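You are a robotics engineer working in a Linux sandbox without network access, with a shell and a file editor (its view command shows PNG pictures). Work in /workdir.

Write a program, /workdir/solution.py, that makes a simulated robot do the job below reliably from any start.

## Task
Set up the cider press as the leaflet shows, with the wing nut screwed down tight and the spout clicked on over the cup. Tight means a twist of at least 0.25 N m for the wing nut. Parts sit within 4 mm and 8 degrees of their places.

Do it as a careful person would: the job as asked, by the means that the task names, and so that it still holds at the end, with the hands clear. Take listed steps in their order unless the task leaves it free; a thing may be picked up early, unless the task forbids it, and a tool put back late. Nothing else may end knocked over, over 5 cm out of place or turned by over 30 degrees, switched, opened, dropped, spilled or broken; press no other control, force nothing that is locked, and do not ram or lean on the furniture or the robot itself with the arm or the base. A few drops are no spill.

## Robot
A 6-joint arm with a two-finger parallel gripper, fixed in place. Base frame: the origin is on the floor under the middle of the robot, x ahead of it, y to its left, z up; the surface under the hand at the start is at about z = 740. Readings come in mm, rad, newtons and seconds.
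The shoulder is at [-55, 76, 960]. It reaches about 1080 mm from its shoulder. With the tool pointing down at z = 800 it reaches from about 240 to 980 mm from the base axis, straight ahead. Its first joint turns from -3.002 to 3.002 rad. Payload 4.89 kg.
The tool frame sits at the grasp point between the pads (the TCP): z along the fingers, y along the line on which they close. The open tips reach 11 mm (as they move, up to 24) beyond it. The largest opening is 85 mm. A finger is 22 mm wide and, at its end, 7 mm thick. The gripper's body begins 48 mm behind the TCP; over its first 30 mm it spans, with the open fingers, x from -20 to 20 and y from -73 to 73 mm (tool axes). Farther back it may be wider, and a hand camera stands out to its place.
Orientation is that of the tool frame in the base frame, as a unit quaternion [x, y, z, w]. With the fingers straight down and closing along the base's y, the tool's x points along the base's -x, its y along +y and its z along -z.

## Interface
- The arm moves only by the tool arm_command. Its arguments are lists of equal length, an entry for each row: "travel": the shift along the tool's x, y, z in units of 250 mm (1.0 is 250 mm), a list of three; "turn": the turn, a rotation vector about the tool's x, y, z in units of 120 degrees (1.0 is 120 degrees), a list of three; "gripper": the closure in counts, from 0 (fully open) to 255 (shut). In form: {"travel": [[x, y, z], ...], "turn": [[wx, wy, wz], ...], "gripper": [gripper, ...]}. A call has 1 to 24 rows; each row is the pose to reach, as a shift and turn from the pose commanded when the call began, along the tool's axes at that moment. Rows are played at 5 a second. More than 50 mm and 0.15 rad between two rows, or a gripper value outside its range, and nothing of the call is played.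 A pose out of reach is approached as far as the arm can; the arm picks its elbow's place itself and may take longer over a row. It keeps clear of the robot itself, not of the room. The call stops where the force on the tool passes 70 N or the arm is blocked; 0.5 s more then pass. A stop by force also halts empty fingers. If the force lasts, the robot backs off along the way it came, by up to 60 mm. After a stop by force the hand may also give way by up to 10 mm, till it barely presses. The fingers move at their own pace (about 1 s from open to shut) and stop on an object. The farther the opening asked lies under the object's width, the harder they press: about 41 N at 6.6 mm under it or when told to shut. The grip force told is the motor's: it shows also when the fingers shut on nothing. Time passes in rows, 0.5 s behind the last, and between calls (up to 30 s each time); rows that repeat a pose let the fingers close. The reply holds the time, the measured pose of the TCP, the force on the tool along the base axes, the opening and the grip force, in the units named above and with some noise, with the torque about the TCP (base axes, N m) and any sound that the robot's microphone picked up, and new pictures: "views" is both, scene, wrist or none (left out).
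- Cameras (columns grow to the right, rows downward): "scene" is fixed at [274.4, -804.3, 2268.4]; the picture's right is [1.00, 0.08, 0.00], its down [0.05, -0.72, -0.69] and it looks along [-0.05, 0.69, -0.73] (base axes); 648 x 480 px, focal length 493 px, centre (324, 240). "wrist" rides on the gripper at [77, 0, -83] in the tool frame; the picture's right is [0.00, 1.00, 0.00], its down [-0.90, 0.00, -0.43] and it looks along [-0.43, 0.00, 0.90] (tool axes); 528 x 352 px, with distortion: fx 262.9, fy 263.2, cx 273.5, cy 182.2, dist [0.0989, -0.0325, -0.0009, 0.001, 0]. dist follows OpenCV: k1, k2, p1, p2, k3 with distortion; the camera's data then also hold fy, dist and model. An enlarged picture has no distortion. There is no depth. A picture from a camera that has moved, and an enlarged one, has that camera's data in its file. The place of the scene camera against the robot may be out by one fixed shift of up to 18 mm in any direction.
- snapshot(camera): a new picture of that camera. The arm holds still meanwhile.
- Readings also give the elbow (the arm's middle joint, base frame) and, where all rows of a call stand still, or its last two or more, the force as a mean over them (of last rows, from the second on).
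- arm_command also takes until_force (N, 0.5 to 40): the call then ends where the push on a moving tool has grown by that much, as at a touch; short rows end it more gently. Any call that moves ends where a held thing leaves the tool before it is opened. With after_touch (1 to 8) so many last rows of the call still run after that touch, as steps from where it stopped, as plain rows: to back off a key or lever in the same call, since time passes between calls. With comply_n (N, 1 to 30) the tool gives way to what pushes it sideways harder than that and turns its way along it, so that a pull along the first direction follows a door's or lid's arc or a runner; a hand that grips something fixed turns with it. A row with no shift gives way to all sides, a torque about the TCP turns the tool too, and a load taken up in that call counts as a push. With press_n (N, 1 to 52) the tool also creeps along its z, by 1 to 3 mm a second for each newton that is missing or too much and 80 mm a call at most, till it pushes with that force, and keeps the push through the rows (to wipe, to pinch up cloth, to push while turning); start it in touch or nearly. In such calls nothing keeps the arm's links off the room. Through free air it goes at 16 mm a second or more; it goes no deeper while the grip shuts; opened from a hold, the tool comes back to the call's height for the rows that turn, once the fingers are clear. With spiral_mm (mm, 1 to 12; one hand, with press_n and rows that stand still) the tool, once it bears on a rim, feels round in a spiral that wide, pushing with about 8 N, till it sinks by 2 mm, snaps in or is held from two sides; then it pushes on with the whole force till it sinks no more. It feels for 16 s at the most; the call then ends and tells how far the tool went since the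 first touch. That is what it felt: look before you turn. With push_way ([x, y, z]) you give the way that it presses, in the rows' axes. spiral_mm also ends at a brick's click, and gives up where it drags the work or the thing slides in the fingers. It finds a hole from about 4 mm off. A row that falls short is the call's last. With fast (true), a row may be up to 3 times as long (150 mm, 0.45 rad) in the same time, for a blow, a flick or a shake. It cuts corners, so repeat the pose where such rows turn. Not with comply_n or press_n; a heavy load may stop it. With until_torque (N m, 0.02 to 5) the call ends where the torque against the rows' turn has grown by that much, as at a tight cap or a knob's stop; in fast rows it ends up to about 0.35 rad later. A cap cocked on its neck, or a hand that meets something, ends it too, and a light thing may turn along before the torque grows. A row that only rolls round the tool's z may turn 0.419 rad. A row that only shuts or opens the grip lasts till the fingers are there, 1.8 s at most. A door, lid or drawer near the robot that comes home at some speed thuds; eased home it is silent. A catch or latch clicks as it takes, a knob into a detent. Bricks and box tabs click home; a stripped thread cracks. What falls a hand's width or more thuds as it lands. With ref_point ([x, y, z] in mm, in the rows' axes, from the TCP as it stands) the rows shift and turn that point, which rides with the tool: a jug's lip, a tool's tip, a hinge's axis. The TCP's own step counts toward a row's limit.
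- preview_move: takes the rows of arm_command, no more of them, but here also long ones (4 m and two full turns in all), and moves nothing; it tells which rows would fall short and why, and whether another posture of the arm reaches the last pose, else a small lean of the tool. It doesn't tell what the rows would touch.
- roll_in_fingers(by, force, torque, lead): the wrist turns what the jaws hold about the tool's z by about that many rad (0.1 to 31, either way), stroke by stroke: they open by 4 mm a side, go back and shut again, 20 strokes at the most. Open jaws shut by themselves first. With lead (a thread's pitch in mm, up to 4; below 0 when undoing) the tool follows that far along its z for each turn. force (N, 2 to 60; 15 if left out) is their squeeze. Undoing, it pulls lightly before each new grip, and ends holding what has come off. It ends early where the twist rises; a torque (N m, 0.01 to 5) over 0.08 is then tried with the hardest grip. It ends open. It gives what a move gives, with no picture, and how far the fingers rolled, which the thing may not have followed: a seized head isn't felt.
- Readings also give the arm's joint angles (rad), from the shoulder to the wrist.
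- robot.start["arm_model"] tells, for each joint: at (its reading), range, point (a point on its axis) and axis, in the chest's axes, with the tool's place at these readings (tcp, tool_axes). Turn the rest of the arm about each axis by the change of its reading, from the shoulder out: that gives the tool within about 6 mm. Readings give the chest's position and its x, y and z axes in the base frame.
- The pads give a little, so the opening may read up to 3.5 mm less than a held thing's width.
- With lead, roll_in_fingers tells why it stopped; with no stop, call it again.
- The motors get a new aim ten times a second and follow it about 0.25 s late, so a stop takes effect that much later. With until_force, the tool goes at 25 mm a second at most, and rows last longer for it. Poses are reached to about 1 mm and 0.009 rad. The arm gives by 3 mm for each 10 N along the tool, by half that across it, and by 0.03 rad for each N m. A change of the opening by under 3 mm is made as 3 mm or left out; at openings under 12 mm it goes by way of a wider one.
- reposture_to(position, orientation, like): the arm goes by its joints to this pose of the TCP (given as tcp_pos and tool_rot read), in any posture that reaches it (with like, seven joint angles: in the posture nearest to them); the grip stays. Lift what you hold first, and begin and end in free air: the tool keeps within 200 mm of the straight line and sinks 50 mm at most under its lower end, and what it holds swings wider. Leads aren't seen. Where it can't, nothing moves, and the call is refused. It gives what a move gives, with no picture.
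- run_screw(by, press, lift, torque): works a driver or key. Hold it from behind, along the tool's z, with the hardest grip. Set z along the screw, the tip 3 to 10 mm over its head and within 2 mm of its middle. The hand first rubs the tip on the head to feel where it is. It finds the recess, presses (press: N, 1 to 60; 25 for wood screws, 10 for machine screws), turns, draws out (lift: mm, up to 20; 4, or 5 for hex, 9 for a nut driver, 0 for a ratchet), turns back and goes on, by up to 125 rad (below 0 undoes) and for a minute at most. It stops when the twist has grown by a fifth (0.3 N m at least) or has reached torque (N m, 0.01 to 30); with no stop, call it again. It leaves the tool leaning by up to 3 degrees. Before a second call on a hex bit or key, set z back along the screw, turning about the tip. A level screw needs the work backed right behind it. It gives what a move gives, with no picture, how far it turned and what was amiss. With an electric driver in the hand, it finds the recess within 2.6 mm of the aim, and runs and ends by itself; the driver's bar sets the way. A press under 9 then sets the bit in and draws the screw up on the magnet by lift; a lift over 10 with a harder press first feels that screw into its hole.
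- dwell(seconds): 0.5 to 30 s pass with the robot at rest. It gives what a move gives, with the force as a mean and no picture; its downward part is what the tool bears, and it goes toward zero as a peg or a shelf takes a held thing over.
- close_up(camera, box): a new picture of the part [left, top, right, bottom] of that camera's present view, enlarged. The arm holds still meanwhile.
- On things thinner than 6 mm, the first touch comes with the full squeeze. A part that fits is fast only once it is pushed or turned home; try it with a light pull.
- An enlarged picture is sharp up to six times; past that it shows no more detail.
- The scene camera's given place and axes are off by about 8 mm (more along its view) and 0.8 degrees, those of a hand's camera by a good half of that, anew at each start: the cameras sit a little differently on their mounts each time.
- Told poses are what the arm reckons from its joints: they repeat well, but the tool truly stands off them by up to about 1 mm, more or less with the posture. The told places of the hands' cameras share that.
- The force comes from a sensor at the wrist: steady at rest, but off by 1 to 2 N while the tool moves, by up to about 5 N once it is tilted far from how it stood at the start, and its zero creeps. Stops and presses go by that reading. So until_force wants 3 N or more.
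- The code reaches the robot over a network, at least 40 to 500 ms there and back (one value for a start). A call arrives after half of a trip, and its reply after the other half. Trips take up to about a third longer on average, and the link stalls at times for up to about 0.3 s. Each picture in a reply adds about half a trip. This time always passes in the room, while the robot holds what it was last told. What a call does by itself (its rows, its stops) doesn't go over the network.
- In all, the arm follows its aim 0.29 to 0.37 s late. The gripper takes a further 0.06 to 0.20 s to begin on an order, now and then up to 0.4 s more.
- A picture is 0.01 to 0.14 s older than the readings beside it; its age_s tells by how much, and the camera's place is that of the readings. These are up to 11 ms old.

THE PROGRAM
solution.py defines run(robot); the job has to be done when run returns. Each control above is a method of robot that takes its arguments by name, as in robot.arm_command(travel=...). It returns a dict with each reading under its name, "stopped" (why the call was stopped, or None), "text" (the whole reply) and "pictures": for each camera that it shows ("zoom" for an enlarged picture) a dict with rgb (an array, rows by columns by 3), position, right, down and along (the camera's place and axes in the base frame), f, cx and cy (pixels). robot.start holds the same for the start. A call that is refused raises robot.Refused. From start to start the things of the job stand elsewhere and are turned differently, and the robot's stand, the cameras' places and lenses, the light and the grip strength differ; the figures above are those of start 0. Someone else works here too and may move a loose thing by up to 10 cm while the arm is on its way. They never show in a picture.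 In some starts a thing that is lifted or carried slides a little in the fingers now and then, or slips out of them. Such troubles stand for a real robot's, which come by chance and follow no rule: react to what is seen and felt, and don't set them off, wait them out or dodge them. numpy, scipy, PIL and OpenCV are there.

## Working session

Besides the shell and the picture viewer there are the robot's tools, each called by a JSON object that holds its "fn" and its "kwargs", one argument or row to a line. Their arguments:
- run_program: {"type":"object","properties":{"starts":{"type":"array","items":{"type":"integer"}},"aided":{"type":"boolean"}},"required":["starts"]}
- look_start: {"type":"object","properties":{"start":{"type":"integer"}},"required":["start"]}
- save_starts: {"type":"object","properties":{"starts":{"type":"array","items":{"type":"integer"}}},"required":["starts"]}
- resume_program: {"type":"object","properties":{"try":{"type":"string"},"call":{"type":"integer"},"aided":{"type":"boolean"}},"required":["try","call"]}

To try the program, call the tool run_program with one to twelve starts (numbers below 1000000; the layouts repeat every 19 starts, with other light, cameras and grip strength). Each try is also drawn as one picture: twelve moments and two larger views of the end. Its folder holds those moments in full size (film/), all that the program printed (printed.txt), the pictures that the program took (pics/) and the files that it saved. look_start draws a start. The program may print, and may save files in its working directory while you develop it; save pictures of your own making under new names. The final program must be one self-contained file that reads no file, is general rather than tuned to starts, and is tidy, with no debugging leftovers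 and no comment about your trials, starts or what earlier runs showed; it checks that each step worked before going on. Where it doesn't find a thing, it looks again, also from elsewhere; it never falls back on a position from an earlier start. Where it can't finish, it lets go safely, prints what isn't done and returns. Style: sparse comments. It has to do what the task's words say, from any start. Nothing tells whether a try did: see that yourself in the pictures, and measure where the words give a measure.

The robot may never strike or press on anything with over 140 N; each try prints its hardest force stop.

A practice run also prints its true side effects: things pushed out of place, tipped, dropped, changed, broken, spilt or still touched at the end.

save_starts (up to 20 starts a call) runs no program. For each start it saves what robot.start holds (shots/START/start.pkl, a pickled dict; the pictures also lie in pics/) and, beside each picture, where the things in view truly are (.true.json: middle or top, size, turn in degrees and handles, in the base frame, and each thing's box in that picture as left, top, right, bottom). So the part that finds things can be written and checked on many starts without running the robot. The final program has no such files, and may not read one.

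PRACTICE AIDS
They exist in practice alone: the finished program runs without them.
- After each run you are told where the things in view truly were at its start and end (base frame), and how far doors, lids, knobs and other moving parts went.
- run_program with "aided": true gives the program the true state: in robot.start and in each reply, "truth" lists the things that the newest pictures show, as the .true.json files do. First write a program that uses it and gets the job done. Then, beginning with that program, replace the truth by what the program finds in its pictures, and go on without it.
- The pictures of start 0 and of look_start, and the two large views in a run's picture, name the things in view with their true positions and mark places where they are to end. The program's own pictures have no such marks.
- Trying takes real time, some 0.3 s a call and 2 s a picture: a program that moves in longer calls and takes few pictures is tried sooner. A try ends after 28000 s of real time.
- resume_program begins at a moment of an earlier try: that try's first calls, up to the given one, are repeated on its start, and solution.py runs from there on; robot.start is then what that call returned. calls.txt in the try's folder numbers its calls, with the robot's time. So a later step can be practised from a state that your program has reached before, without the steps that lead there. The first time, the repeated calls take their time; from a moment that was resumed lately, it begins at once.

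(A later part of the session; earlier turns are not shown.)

{"fn": "run_program", "kwargs": {
  "starts": [0,1,2,3,4,5,6,7,8,9],
  "aided": true
}}

```text
start 0: the program ran to its end; ended at 42 s after 19 calls; force stops 0; side effects: none; picture: runs/007_start0/film.png
truly, at the start (base frame, mm): cider press stand middle [614.0, 317.0, 852.0], turned -45.0 degrees; drain plate middle [421.0, 414.0, 756.0], turned -45.0 degrees; apple pulp basket middle [412.0, 582.0, 783.0], turned -45.0 degrees; half board middle [818.0, 228.0, 760.0], turned -45.0 degrees; half board middle [914.0, 132.0, 760.0], turned -45.0 degrees; press block middle [690.0, 163.0, 757.0], turned 45.0 degrees; press block middle [724.0, 129.0, 757.0], turned 45.0 degrees; press block middle [746.0, 50.0, 757.0], turned -24.0 degrees; press block middle [815.0, 141.0, 757.0], turned 147.0 degrees; pressure plate middle [872.0, 45.0, 756.0], turned -45.0 degrees; cider cup middle [552.0, 511.0, 766.0], turned 120.0 degrees; wing nut middle [822.0, -89.0, 754.0], turned -3.0 degrees; juice spout middle [270.0, 487.0, 758.0], turned 22.0 degrees; painted tray middle [412.0, 504.0, 747.0], turned -45.0 degrees; coffee jug middle [337.0, 973.0, 975.0], turned 45.0 degrees
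truly, at the end (base frame, mm): cider press stand middle [614.0, 317.0, 852.0], turned -45.0 degrees; drain plate middle [421.0, 414.0, 756.0], turned -45.0 degrees; apple pulp basket middle [412.0, 582.0, 783.0], turned -45.0 degrees; half board middle [818.0, 228.0, 760.0], turned -45.0 degrees; half board middle [914.0, 132.0, 760.0], turned -45.0 degrees; press block middle [746.0, 50.0, 757.0], turned -24.0 degrees; press block middle [815.0, 141.0, 757.0], turned 147.0 degrees; pressure plate middle [872.0, 45.0, 756.0], turned -45.0 degrees; cider cup middle [552.0, 511.0, 766.0], turned 120.0 degrees; wing nut middle [822.0, -89.0, 754.0], turned -3.0 degrees; painted tray middle [801.0, 115.0, 747.0], turned -45.0 degrees

start 1: the program ran to its end; ended at 33 s after 19 calls; force stops 0; side effects: none; picture: runs/007_start1/film.png
truly, at the start (base frame, mm): cider press stand middle [649.0, 282.0, 852.0], turned -45.0 degrees; drain plate middle [423.0, 379.0, 756.0], turned -52.0 degrees; apple pulp basket middle [435.0, 547.0, 783.0], turned -52.0 degrees; half board middle [853.0, 193.0, 760.0], turned -45.0 degrees; half board middle [949.0, 97.0, 760.0], turned -45.0 degrees; press block middle [725.0, 127.0, 757.0], turned 45.0 degrees; press block middle [729.0, 84.0, 757.0], turned -132.0 degrees; press block middle [813.0, 81.0, 757.0], turned -152.0 degrees; press block middle [827.0, 26.0, 757.0], turned 45.0 degrees; pressure plate middle [907.0, 9.0, 756.0], turned -45.0 degrees; cider cup middle [544.0, 473.0, 766.0], turned 115.0 degrees; wing nut middle [708.0, -16.0, 754.0], turned -33.0 degrees; juice spout middle [352.0, 471.0, 758.0], turned -135.0 degrees
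truly, at the end (base frame, mm): cider press stand middle [649.0, 282.0, 852.0], turned -45.0 degrees; drain plate middle [423.0, 379.0, 756.0], turned -52.0 degrees; apple pulp basket middle [435.0, 547.0, 783.0], turned -52.0 degrees; half board middle [853.0, 193.0, 760.0], turned -45.0 degrees; half board middle [949.0, 97.0, 760.0], turned -45.0 degrees; press block middle [725.0, 127.0, 757.0], turned 45.0 degrees; press block middle [729.0, 84.0, 757.0], turned -132.0 degrees; press block middle [813.0, 81.0, 757.0], turned -152.0 degrees; press block middle [827.0, 26.0, 757.0], turned 45.0 degrees; pressure plate middle [907.0, 9.0, 756.0], turned -45.0 degrees; cider cup middle [544.0, 473.0, 766.0], turned 115.0 degrees; wing nut middle [708.0, -16.0, 754.0], turned -33.0 degrees; juice spout middle [352.0, 471.0, 758.0], turned -135.0 degrees; painted tray middle [836.0, 80.0, 747.0], turned -45.0 degrees

start 2: the program ran to its end; ended at 44 s after 19 calls; force stops 0; side effects: none; picture: runs/007_start2/film.png
truly, at the start (base frame, mm): cider press stand middle [649.0, 352.0, 852.0], turned -45.0 degrees; drain plate middle [456.0, 449.0, 756.0], turned -45.0 degrees; apple pulp basket middle [447.0, 617.0, 783.0], turned -45.0 degrees; half board middle [853.0, 264.0, 760.0], turned -45.0 degrees; half board middle [949.0, 167.0, 760.0], turned -45.0 degrees; press block middle [725.0, 198.0, 757.0], turned 45.0 degrees; press block middle [759.0, 164.0, 757.0], turned 45.0 degrees; press block middle [968.0, 38.0, 751.0], turned 33.0 degrees; press block middle [835.0, 115.0, 757.0], turned 56.0 degrees; pressure plate middle [907.0, 80.0, 756.0], turned -45.0 degrees; cider cup middle [564.0, 529.0, 766.0], turned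 -45.0 degrees; wing nut middle [815.0, -56.0, 756.0], turned -160.0 degrees; juice spout middle [370.0, 553.0, 758.0], turned 132.0 degrees
truly, at the end (base frame, mm): cider press stand middle [649.0, 352.0, 852.0], turned -45.0 degrees; drain plate middle [456.0, 449.0, 756.0], turned -45.0 degrees; apple pulp basket middle [447.0, 617.0, 783.0], turned -45.0 degrees; half board middle [853.0, 264.0, 760.0], turned -45.0 degrees; half board middle [949.0, 167.0, 760.0], turned -45.0 degrees; press block middle [725.0, 198.0, 757.0], turned 45.0 degrees; press block middle [759.0, 164.0, 757.0], turned 45.0 degrees; press block middle [968.0, 38.0, 751.0], turned 33.0 degrees; press block middle [835.0, 115.0, 757.0], turned 56.0 degrees; pressure plate middle [907.0, 80.0, 756.0], turned -45.0 degrees; cider cup middle [564.0, 529.0, 766.0], turned -45.0 degrees; wing nut middle [815.0, -56.0, 756.0], turned -160.0 degrees; juice spout middle [370.0, 553.0, 758.0], turned 132.0 degrees; painted tray middle [836.0, 151.0, 747.0], turned -45.0 degrees; yellow napkin middle [934.0, 207.0, 564.0], its own corners [[891.0, 399.0, 556.0], [807.0, 281.0, 556.0], [963.0, 4.0, 556.0], [1062.0, 146.0, 556.0]], 47% lying open
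spare -5.132215087883537

start 3: the program ran to its end; ended at 31 s after 19 calls; force stops 0; side effects: none; picture: runs/007_start3/film.png
truly, at the start (base frame, mm): cider press stand middle [755.0, 246.0, 852.0], turned -45.0 degrees; drain plate middle [562.0, 343.0, 756.0], turned -45.0 degrees; apple pulp basket middle [553.0, 511.0, 783.0], turned -45.0 degrees; half board middle [959.0, 158.0, 760.0], turned -45.0 degrees; half board middle [1055.0, 61.0, 760.0], turned -45.0 degrees; press block middle [832.0, 92.0, 757.0], turned 45.0 degrees; press block middle [865.0, 58.0, 757.0], turned 45.0 degrees; press block middle [899.0, 24.0, 757.0], turned 45.0 degrees; press block middle [933.0, -10.0, 757.0], turned 45.0 degrees; pressure plate middle [1013.0, -26.0, 756.0], turned -45.0 degrees; cider cup middle [670.0, 423.0, 766.0], turned -45.0 degrees; wing nut middle [899.0, -127.0, 757.0], turned -11.0 degrees; juice spout middle [435.0, 473.0, 758.0], turned 145.0 degrees; painted tray middle [554.0, 434.0, 747.0], turned -45.0 degrees
truly, at the end (base frame, mm): cider press stand middle [755.0, 246.0, 852.0], turned -45.0 degrees; drain plate middle [562.0, 343.0, 756.0], turned -45.0 degrees; apple pulp basket middle [553.0, 511.0, 783.0], turned -45.0 degrees; half board middle [959.0, 158.0, 760.0], turned -45.0 degrees; half board middle [1055.0, 61.0, 760.0], turned -45.0 degrees; press block middle [832.0, 92.0, 757.0], turned 45.0 degrees; press block middle [865.0, 58.0, 757.0], turned 45.0 degrees; press block middle [899.0, 24.0, 757.0], turned 45.0 degrees; press block middle [933.0, -10.0, 757.0], turned 45.0 degrees; pressure plate middle [1013.0, -26.0, 756.0], turned -45.0 degrees; cider cup middle [670.0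, 423.0, 766.0], turned -45.0 degrees; wing nut middle [899.0, -127.0, 757.0], turned -11.0 degrees; juice spout middle [435.0, 473.0, 758.0], turned 145.0 degrees; painted tray middle [943.0, 45.0, 747.0], turned -45.0 degrees
spare -35.58884757366059
spare -90.7752707080308

start 4: the program ran to its end; ended at 36 s after 19 calls; force stops 0; side effects: none; picture: runs/007_start4/film.png
truly, at the start (base frame, mm): cider press stand middle [614.0, 317.0, 852.0], turned -45.0 degrees; drain plate middle [404.0, 413.0, 756.0], turned -41.0 degrees; apple pulp basket middle [385.0, 580.0, 783.0], turned -41.0 degrees; half board middle [818.0, 228.0, 760.0], turned -45.0 degrees; half board middle [914.0, 132.0, 760.0], turned -45.0 degrees; press block middle [689.0, 175.0, 757.0], turned -137.0 degrees; press block middle [703.0, 106.0, 757.0], turned -120.0 degrees; press block middle [817.0, -8.0, 757.0], turned 103.0 degrees; press block middle [792.0, 61.0, 757.0], turned 45.0 degrees; pressure plate middle [872.0, 45.0, 756.0], turned -45.0 degrees; cider cup middle [491.0, 504.0, 766.0], turned -41.0 degrees; wing nut middle [713.0, -34.0, 754.0], turned 4.0 degrees; painted tray middle [390.0, 503.0, 747.0], turned -41.0 degrees; painted tray middle [801.0, 115.0, 747.0], turned -45.0 degrees
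truly, at the end (base frame, mm): cider press stand middle [614.0, 317.0, 852.0], turned -45.0 degrees; drain plate middle [404.0, 413.0, 756.0], turned -41.0 degrees; apple pulp basket middle [385.0, 580.0, 783.0], turned -41.0 degrees; half board middle [818.0, 228.0, 760.0], turned -45.0 degrees; half board middle [914.0, 132.0, 760.0], turned -45.0 degrees; press block middle [689.0, 175.0, 757.0], turned -137.0 degrees; press block middle [703.0, 106.0, 757.0], turned -120.0 degrees; press block middle [817.0, -8.0, 757.0], turned 103.0 degrees; press block middle [792.0, 61.0, 757.0], turned 45.0 degrees; pressure plate middle [872.0, 45.0, 756.0], turned -45.0 degrees; cider cup middle [491.0, 504.0, 766.0], turned -41.0 degrees; wing nut middle [713.0, -34.0, 754.0], turned 4.0 degrees; juice spout middle [331.0, 490.0, 758.0], turned -180.0 degrees; painted tray middle [801.0, 115.0, 747.0], turned -45.0 degrees

start 5: the program ran to its end; ended at 34 s after 19 calls; force stops 0; side effects: none; picture: runs/007_start5/film.png
truly, at the start (base frame, mm): cider press stand middle [684.0, 175.0, 852.0], turned -45.0 degrees; drain plate middle [471.0, 254.0, 756.0], turned -45.0 degrees; apple pulp basket middle [463.0, 422.0, 783.0], turned -45.0 degrees; half board middle [888.0, 87.0, 760.0], turned -45.0 degrees; half board middle [985.0, -9.0, 760.0], turned -45.0 degrees; press block middle [761.0, 21.0, 757.0], turned 45.0 degrees; press block middle [795.0, -13.0, 757.0], turned 45.0 degrees; press block middle [904.0, -239.0, 751.0], turned -136.0 degrees; press block middle [893.0, -13.0, 757.0], turned 131.0 degrees; pressure plate middle [943.0, -97.0, 756.0], turned -45.0 degrees; cider cup middle [585.0, 364.0, 766.0],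 turned 117.0 degrees; wing nut middle [989.0, -153.0, 754.0], turned 48.0 degrees; juice spout middle [359.0, 327.0, 758.0], turned -92.0 degrees; painted tray middle [463.0, 345.0, 747.0], turned -45.0 degrees; painted tray middle [872.0, -26.0, 747.0], turned -45.0 degrees
truly, at the end (base frame, mm): cider press stand middle [718.0, 235.0, 852.0], turned -42.0 degrees; drain plate middle [471.0, 254.0, 756.0], turned -45.0 degrees; apple pulp basket middle [463.0, 422.0, 783.0], turned -45.0 degrees; half board middle [888.0, 87.0, 760.0], turned -45.0 degrees; half board middle [985.0, -9.0, 760.0], turned -45.0 degrees; press block middle [761.0, 21.0, 757.0], turned 45.0 degrees; press block middle [795.0, -13.0, 757.0], turned 45.0 degrees; press block middle [904.0, -239.0, 751.0], turned -136.0 degrees; press block middle [893.0, -13.0, 757.0], turned 131.0 degrees; pressure plate middle [943.0, -97.0, 756.0], turned -45.0 degrees; cider cup middle [585.0, 364.0, 766.0], turned 117.0 degrees; wing nut middle [989.0, -153.0, 754.0], turned 48.0 degrees; juice spout middle [359.0, 327.0, 758.0], turned -92.0 degrees; painted tray middle [872.0, -26.0, 747.0], turned -45.0 degrees; carrier handle middle [921.0, -43.0, 433.0], turned -45.0 degrees
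spare -28.858141789623915

start 6: the program ran to its end; ended at 39 s after 19 calls; force stops 0; side effects: none; picture: runs/007_start6/film.png
truly, at the start (base frame, mm): cider press stand middle [614.0, 175.0, 852.0], turned -45.0 degrees; drain plate middle [421.0, 272.0, 756.0], turned -45.0 degrees; apple pulp basket middle [412.0, 441.0, 783.0], turned -45.0 degrees; half board middle [818.0, 87.0, 760.0], turned -45.0 degrees; half board middle [914.0, -10.0, 760.0], turned -45.0 degrees; press block middle [690.0, 21.0, 757.0], turned 45.0 degrees; press block middle [724.0, -13.0, 757.0], turned 45.0 degrees; press block middle [744.0, -91.0, 757.0], turned -133.0 degrees; press block middle [997.0, -72.0, 751.0], turned -126.0 degrees; pressure plate middle [872.0, -97.0, 756.0], turned -45.0 degrees; cider cup middle [529.0, 352.0, 766.0], turned -45.0 degrees; wing nut middle [757.0, -198.0, 754.0], turned -28.0 degrees; painted tray middle [801.0, -26.0, 747.0], turned -45.0 degrees; painted tray middle [412.0, 363.0, 747.0], turned -45.0 degrees
truly, at the end (base frame, mm): cider press stand middle [614.0, 175.0, 852.0], turned -45.0 degrees; drain plate middle [421.0, 272.0, 756.0], turned -45.0 degrees; apple pulp basket middle [412.0, 441.0, 783.0], turned -45.0 degrees; half board middle [818.0, 87.0, 760.0], turned -45.0 degrees; half board middle [914.0, -10.0, 760.0], turned -45.0 degrees; press block middle [690.0, 21.0, 757.0], turned 45.0 degrees; press block middle [724.0, -13.0, 757.0], turned 45.0 degrees; press block middle [744.0, -91.0, 757.0], turned -133.0 degrees; press block middle [997.0, -72.0, 751.0], turned -126.0 degrees; pressure plate middle [872.0, -97.0, 756.0], turned -45.0 degrees; cider cup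 middle [529.0, 352.0, 766.0], turned -45.0 degrees; wing nut middle [757.0, -198.0, 754.0], turned -28.0 degrees; juice spout middle [257.0, 368.0, 758.0], turned -152.0 degrees; painted tray middle [801.0, -26.0, 747.0], turned -45.0 degrees

start 7: the program ran to its end; ended at 34 s after 19 calls; force stops 0; side effects: none; picture: runs/007_start7/film.png
truly, at the start (base frame, mm): cider press stand middle [578.0, 281.0, 852.0], turned -45.0 degrees; drain plate middle [385.0, 378.0, 756.0], turned -45.0 degrees; apple pulp basket middle [377.0, 547.0, 783.0], turned -45.0 degrees; half board middle [782.0, 193.0, 760.0], turned -45.0 degrees; half board middle [845.0, 104.0, 760.0], turned 23.0 degrees; press block middle [655.0, 127.0, 757.0], turned 45.0 degrees; press block middle [689.0, 93.0, 757.0], turned 45.0 degrees; press block middle [723.0, 59.0, 757.0], turned 45.0 degrees; press block middle [647.0, -19.0, 751.0], turned -45.0 degrees; pressure plate middle [785.0, -33.0, 756.0], turned 135.0 degrees; cider cup middle [494.0, 458.0, 766.0], turned -45.0 degrees; wing nut middle [781.0, -139.0, 757.0], turned -63.0 degrees; juice spout middle [265.0, 435.0, 758.0], turned -11.0 degrees; painted tray middle [766.0, 80.0, 747.0], turned -45.0 degrees; painted tray middle [377.0, 469.0, 747.0], turned -45.0 degrees
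truly, at the end (base frame, mm): cider press stand middle [640.0, 342.0, 852.0], turned -47.0 degrees; half board middle [782.0, 193.0, 760.0], turned -45.0 degrees; half board middle [845.0, 104.0, 760.0], turned 23.0 degrees; press block middle [723.0, 59.0, 757.0], turned 45.0 degrees; press block middle [647.0, -19.0, 751.0], turned -45.0 degrees; pressure plate middle [785.0, -33.0, 756.0], turned 135.0 degrees; cider cup middle [494.0, 458.0, 766.0], turned -45.0 degrees; wing nut middle [781.0, -139.0, 757.0], turned -63.0 degrees; painted tray middle [766.0, 80.0, 747.0], turned -45.0 degrees

start 8: the program ran to its end; ended at 32 s after 19 calls; force stops 0; side effects: none; picture: runs/007_start8/film.png
truly, at the start (base frame, mm): cider press stand middle [578.0, 211.0, 852.0], turned -45.0 degrees; drain plate middle [385.0, 308.0, 756.0], turned -45.0 degrees; apple pulp basket middle [377.0, 476.0, 783.0], turned -45.0 degrees; half board middle [782.0, 122.0, 760.0], turned -45.0 degrees; half board middle [879.0, 26.0, 760.0], turned -45.0 degrees; press block middle [655.0, 57.0, 757.0], turned 45.0 degrees; press block middle [689.0, 23.0, 757.0], turned 45.0 degrees; press block middle [758.0, 8.0, 757.0], turned 37.0 degrees; press block middle [757.0, -45.0, 757.0], turned 45.0 degrees; pressure plate middle [837.0, -62.0, 756.0], turned -45.0 degrees; cider cup middle [494.0, 387.0, 766.0], turned -45.0 degrees; wing nut middle [743.0, -181.0, 754.0], turned -66.0 degrees; painted tray middle [766.0, 9.0, 747.0], turned -45.0 degrees
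truly, at the end (base frame, mm): cider press stand middle [578.0, 211.0, 852.0], turned -45.0 degrees; drain plate middle [385.0, 308.0, 756.0], turned -45.0 degrees; apple pulp basket middle [377.0, 476.0, 783.0], turned -45.0 degrees; half board middle [782.0, 122.0, 760.0], turned -45.0 degrees; half board middle [879.0, 26.0, 760.0], turned -45.0 degrees; press block middle [655.0, 57.0, 757.0], turned 45.0 degrees; press block middle [689.0, 23.0, 757.0], turned 45.0 degrees; press block middle [758.0, 8.0, 757.0], turned 37.0 degrees; press block middle [757.0, -45.0, 757.0], turned 45.0 degrees; pressure plate middle [837.0, -62.0, 756.0], turned -45.0 degrees; cider cup middle [494.0, 387.0, 766.0], turned -45.0 degrees; wing nut middle [743.0, -181.0, 754.0], turned -66.0 degrees; juice spout middle [290.0, 419.0, 758.0], turned -115.0 degrees; painted tray middle [766.0, 9.0, 747.0], turned -45.0 degrees

start 9: the program ran to its end; ended at 35 s after 19 calls; force stops 0; side effects: none; picture: runs/007_start9/film.png
truly, at the start (base frame, mm): cider press stand middle [578.0, 352.0, 852.0], turned -45.0 degrees; drain plate middle [385.0, 449.0, 756.0], turned -45.0 degrees; apple pulp basket middle [377.0, 617.0, 783.0], turned -45.0 degrees; half board middle [782.0, 263.0, 760.0], turned -45.0 degrees; half board middle [879.0, 167.0, 760.0], turned -45.0 degrees; press block middle [655.0, 198.0, 757.0], turned 45.0 degrees; press block middle [689.0, 164.0, 757.0], turned 45.0 degrees; press block middle [723.0, 130.0, 757.0], turned 45.0 degrees; press block middle [757.0, 96.0, 757.0], turned 45.0 degrees; pressure plate middle [837.0, 80.0, 756.0], turned -45.0 degrees; cider cup middle [494.0, 529.0, 766.0], turned -45.0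 degrees; wing nut middle [803.0, -48.0, 757.0], turned 125.0 degrees; juice spout middle [312.0, 510.0, 758.0], turned -76.0 degrees; painted tray middle [766.0, 151.0, 747.0], turned -45.0 degrees
truly, at the end (base frame, mm): cider press stand middle [578.0, 352.0, 852.0], turned -45.0 degrees; drain plate middle [385.0, 449.0, 756.0], turned -45.0 degrees; apple pulp basket middle [377.0, 617.0, 783.0], turned -45.0 degrees; half board middle [782.0, 263.0, 760.0], turned -45.0 degrees; half board middle [879.0, 167.0, 760.0], turned -45.0 degrees; press block middle [655.0, 198.0, 757.0], turned 45.0 degrees; press block middle [689.0, 164.0, 757.0], turned 45.0 degrees; press block middle [723.0, 130.0, 757.0], turned 45.0 degrees; press block middle [757.0, 96.0, 757.0], turned 45.0 degrees; pressure plate middle [837.0, 80.0, 756.0], turned -45.0 degrees; cider cup middle [494.0, 529.0, 766.0], turned -45.0 degrees; wing nut middle [803.0, -48.0, 757.0], turned 125.0 degrees; juice spout middle [312.0, 510.0, 758.0], turned -76.0 degrees; painted tray middle [766.0, 151.0, 747.0], turned -45.0 degrees
```

```bash
cd /workdir; ls; ls src dev runs | head -80; wc -l src/*
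```

```text
dev
pics
runs
shots
solution.py
src
start0
dev:
__pycache__
cam.py
lib0.py
measure.py
sheet.py

runs:
002_start0
003_start0
004_start0
005_start2
006_start0
007_start0
007_start1
007_start2
007_start3
007_start4
007_start5
007_start6
007_start7
007_start8
007_start9

src:
a_geom.py
b_parts.py
c_view.py
d_fit.py
e_arm.py
  193 src/a_geom.py
   61 src/b_parts.py
   96 src/c_view.py
  146 src/d_fit.py
  126 src/e_arm.py
  622 total
```

```bash
cd /workdir; cat src/a_geom.py src/b_parts.py
```

```text
"""Sets up the cider press: finds each part by fitting its outline in the hand camera's
pictures, plans a grip that is free at both ends, and seats the part by touch."""
import itertools

import cv2
import numpy as np
from scipy.spatial.transform import Rotation

X, Y, Z = np.eye(3)


# ---------------------------------------------------------------- poses

def turn(vector):
    return Rotation.from_rotvec(vector).as_matrix()


def about(axis, degrees):
    return turn(np.radians(degrees) * np.asarray(axis, float))


def rotvec(R):
    return Rotation.from_matrix(R).as_rotvec()


def pose(p=(0, 0, 0), R=np.eye(3)):
    T = np.eye(4)
    T[:3, :3], T[:3, 3] = R, p
    return T


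def flat(x, y, z, heading=0.0):
    return pose((x, y, z), about(Z, heading))


def inv(T):
    return pose(-T[:3, :3].T @ T[:3, 3], T[:3, :3].T)


def put(T, points):
    return np.asarray(points, float) @ T[:3, :3].T + T[:3, 3]


def moved(T, shift):
    return pose(T[:3, 3] + shift, T[:3, :3])


def nudged(T, d):
    return pose(T[:3, 3] + d[:3], turn(d[3:]) @ T[:3, :3])


def heading(T):
    return np.degrees(np.arctan2(T[1, 0], T[0, 0]))


def lean(T):
    return np.degrees(np.arccos(np.clip(T[2, 2], -1, 1)))


def wrap(angle, period=360.0):
    return (angle + period / 2) % period - period / 2


def norm(v):
    return np.linalg.norm(v, axis=-1)


def unit(v):
    return v / np.maximum(norm(v), 1e-12)[..., None]


# ---------------------------------------------------------------- shapes

def prism(outline, lo, hi, axes='xyz'):
    """An outline in the first two axes, drawn out from lo to hi along the third."""
    n = len(outline)
    v = np.array([(a, b, c) for c in (lo, hi) for a, b in outline], float)
    faces = [list(range(n))[::-1], list(range(n, 2 * n))]
    faces += [[i, (i + 1) % n, (i + 1) % n + n, i + n] for i in range(n)]
    return v[:, [axes.index(a) for a in 'xyz']], faces


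def box(x0, x1, y0, y1, z0, z1):
    return prism([(x0, y0), (x1, y0), (x1, y1), (x0, y1)], z0, z1)


def lathe(profile, n=32, span=None):
    """A closed (radius, height) profile swept round z, fully or over a span of degrees."""
    m = len(profile)
    a = np.radians(np.linspace(*span, n + 1) if span else np.arange(n) * 360 / n)
    v = np.array([(r * np.cos(t), r * np.sin(t), z) for t in a for r, z in profile])
    faces = [[i * m + j, (i + 1) % len(a) * m + j, (i + 1) % len(a) * m + (j + 1) % m, i * m + (j + 1) % m]
             for i in range(n) for j in range(m)]
    if span:
        faces += [list(range(m)), list(range(n * m, n * m + m))[::-1]]
    return v, faces


def placed(solid, T):
    return put(T, solid[0]), solid[1]


def both_ways(solid):
    return [solid, placed(solid, flat(0, 0, 0, 180))]


def mirrored(half):
    return list(half) + [(-a, b) for a, b in half[::-1]]


class Shape:
    """A union of closed solids, with what is needed to tell which edges a camera sees."""

    def __init__(self, *solids):
        verts, faces = [], []
        for v, fs in solids:
            volume = sum(np.linalg.det(v[[f[0], f[i], f[i + 1]]]) for f in fs for i in range(1, len(f) - 1))
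            faces += [[i + len(verts) for i in (f if volume > 0 else f[::-1])] for f in fs]
            verts += list(v)
        self.v = v = np.array(verts)
        fan = np.array([(k, f[0], f[i], f[i + 1]) for k, f in enumerate(faces) for i in range(1, len(f) - 1)])
        self.owner, self.tris = fan[:, 0], fan[:, 1:]
        a, b, c = v[self.tris].transpose(1, 0, 2)
        area = np.cross(b - a, c - a)
        total = np.zeros((len(faces), 3))
        np.add.at(total, self.owner, area)
        self.normals = unit(total)
        self.anchors = v[[f[0] for f in faces]]
        self.signs = np.sign(np.sum(area * self.normals[self.owner], 1))
        sides = {}
        for k, f in enumerate(faces):
            for i, j in zip(f, f[1:] + f[:1]):
                sides.setdefault((min(i, j), max(i, j)), []).append(k)
        self.edges, self.sides = np.array(list(sides)), np.array(list(sides.values()))
        self.sharp = np.sum(self.normals[self.sides[:, 0]] * self.normals[self.sides[:, 1]], 1) < 0.85
        self.middle = (v.min(0) + v.max(0)) / 2
        self.radius = norm(v - self.middle).max()
        self.clouds = {}

    def facing(self, eye):
        return np.sum(self.normals * (eye - self.anchors), 1) > 0

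    def hides(self, eye, points, slack=0.5):
        use = self.facing(eye)[self.owner]
        a, b, c = (self.v[self.tris[use]] - eye).transpose(1, 0, 2)
        sign = self.signs[use]
        d = points - eye
        d = (d * (1 - slack / norm(d))[:, None]).astype(np.float32)
        hit = np.ones((len(d), len(a)), bool)
        for p, q in ((a, b), (b, c), (c, a)):
            hit &= d @ (np.cross(p, q) * sign[:, None]).T.astype(np.float32) < 0
        n = self.normals[self.owner[use]]
        hit &= d @ n.T.astype(np.float32) < np.sum(n * a, 1)
        return hit @ sign > 0.5

    def outline(self, eye, spacing):
        """Points on the edges seen from eye, as (edge, share of its length)."""
        front = self.facing(eye)[self.sides]
        edge = np.flatnonzero((front[:, 0] != front[:, 1]) | (front[:, 0] & self.sharp))
        a, b = self.v[self.edges[edge]].transpose(1, 0, 2)
        length = norm(np.cross(b - a, unit(a - eye))) + 1e-9
        ends = np.cumsum(length)
        at = np.arange(spacing / 2, ends[-1], spacing)
        i = np.searchsorted(ends, at)
        edge, share = edge[i], 1 - (ends[i] - at) / length[i]
        seen = ~self.hides(eye, self.on(edge, share)[0])
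        return edge[seen], share[seen]

    def on(self, edge, share):
        a, b = self.v[self.edges[edge]].transpose(1, 0, 2)
        return a + (b - a) * share[:, None], unit(b - a)

    def cloud(self, step=2.5):
        """Points all over the surface."""
        if step not in self.clouds:
            points = []
            for i, j in self.edges:
                n = int(norm(self.v[i] - self.v[j]) / step) + 2
                points.append(np.linspace(self.v[i], self.v[j], n))
            for k in np.flatnonzero(self.normals[:, 2] > 0.9):
                corners = self.v[self.tris[self.owner == k]]
                lo, hi = corners.min((0, 1)), corners.max((0, 1))
                grid = np.mgrid[lo[0]:hi[0]:2 * step, lo[1]:hi[1]:2 * step].reshape(2, -1).T
                count = np.zeros(len(grid))
                for tri, sign in zip(corners[:, :, :2], self.signs[self.owner == k]):
                    e, d = np.roll(tri, -1, 0) - tri, grid[:, None] - tri
                    count += sign * np.all(sign * (e[:, 0] * d[..., 1] - e[:, 1] * d[..., 0]) > 0, 1)
                grid = grid[count > 0.5]
                points.append(np.c_[grid, np.full(len(grid), (lo[2] + hi[2]) / 2)])
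            points = np.vstack(points)
            self.clouds[step] = points[np.unique(np.round(points / step * 1.5), axis=0, return_index=True)[1]]
        return self.clouds[step]


# ---------------------------------------------------------------- the press and its parts (mm)

def notched(length, top):
    return [(13, top), (14, top - 4), (34, top - 4), (35.1, top), (length, top)]


def hubbed(radius, thickness, hub):
    return Shape(lathe([(7.7, 0), (radius, 0), (radius, thickness), (hub, thickness), (hub, 20), (8.7, 20), (7.7, 19)], 32))


def tray_shape(a, b):
    def ring(inset):
        r = 18 - inset
        return [(sx * (a - 18) + r * np.cos(t), sy * (b - 18) + r * np.sin(t))
                for k, (sx, sy) in enumerate(((1, 1), (-1, 1), (-1, -1), (1, -1)))
                for t in np.radians(90 * k + np.linspace(0, 90, 5))]
    rings = [[(x, y, z) for x, y in ring(inset)] for inset, z in ((3, 0), (0, 10), (2, 14), (6, 14), (10, 6))]
    n = len(rings[0])
    faces = [[k * n + i, k * n + (i + 1) % n, (k + 1) * n + (i + 1) % n, (k + 1) * n + i] for k in range(4) for i in range(n)]
    return Shape((np.vstack(rings), faces + [list(range(n))[::-1], list(range(4 * n, 5 * n))]))


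POST_TOP = 223.4
RING_Y = -124.2
ARC = np.radians(np.linspace(9, 171, 19))
SHAPES = {
    'stand': Shape(
        box(-90, 90, -158, 90, 0, 13),
        lathe([(78, 67), (82.3, 67), (82.3, 83.1), (78, 83.1)], 30, (-78.75, 258.75)),
        lathe([(0.01, 62), (80.6, 62), (80.6, 67.1), (0.01, 67.1)]),
        lathe([(0.01, 67), (7, 67), (7, 218.8), (4.55, POST_TOP), (0.01, POST_TOP)], 16),
        placed(lathe([(23, 13), (28.2, 13), (28.2, 17.3), (24.2, 17.3), (23, 15.5)], 24), flat(0, RING_Y, 0)),
        prism(mirrored([(17.9, 57.8), (17.9, 77.4), (14.95, 77.4), (14.95, 63.2)]), -94.2, -79, 'xzy'),
        *[solid for k in (1, -1) for solid in both_ways(
            prism([(13.1 * k, 67), (13.1 * k, 83), (9.5 * k, 83), (7.15 * k, 79), (7.15 * k, 67)], 66, 78, 'yzx'))]),
    'drain plate': hubbed(62.4, 4, 10.5),
    'basket': Shape(
        *[placed(box(54.1, 59.9, -7.7, 7.7, 0, 75), flat(0, 0, 0, 18 * i)) for i in range(20)],
        lathe([(12, 1), (54.1, 1), (54.1, 56.3), (12, 56.3)], 20),
        *both_ways(box(44.6, 54.1, -7, 7, 56, 72.2)), *both_ways(box(59.9, 74, -6.1, 6.1, 2.8, 19.6))),
    'half board': Shape(
        prism(52.5 * np.c_[np.cos(ARC), np.sin(ARC)], 0, 13.6),
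        prism(mirrored(notched(40.25, 28) + [(40.25, 13.6)]), 14.9, 33.05, 'xzy')),
    'block': Shape(prism(mirrored(notched(41.15, 22) + [(x, 22 - z) for x, z in notched(41.15, 22)[::-1]]),
                         -9.08, 9.08, 'xzy')),
    'pressure plate': hubbed(33.1, 7, 14.05),
    'wing nut': Shape(
        lathe([(7.4, 0), (14.15, 0), (14.15, 20), (8.5, 20), (7.4, 18.9)], 24),
        *both_ways(prism([(12.5, 2.4), (34.8, 13), (37.2, 26), (26.1, 29), (12.5, 20)], -3.55, 3.55, 'xzy'))),
    'cup': Shape(lathe([(0.01, 0), (22, 0), (22, 7.4), (26.6, 16.5), (27.6, 31), (27.65, 40), (24.5, 40),
                        (19.1, 4.9), (0.01, 4.9)], 28)),
    'spout': Shape(prism(mirrored([(6.1, -17.4), (14, -9.4), (14, 18)]), 0, 3.1),
                   box(11.1, 14, -1.9, 17, 3.1, 24), box(-14, -11.1, -1.9, 17, 3.1, 24)),
    'left tray': tray_shape(145, 135),
    'right tray': tray_shape(145, 125),
}
# The turn after which a thing looks the same again; 0 for round ones.
PERIOD = {'stand': 360, 'drain plate': 0, 'basket': 180, 'half board': 360, 'block': 180, 'pressure plate': 0,
          'wing nut': 180, 'cup': 0, 'spout': 360, 'left tray': 180, 'right tray': 180}
```

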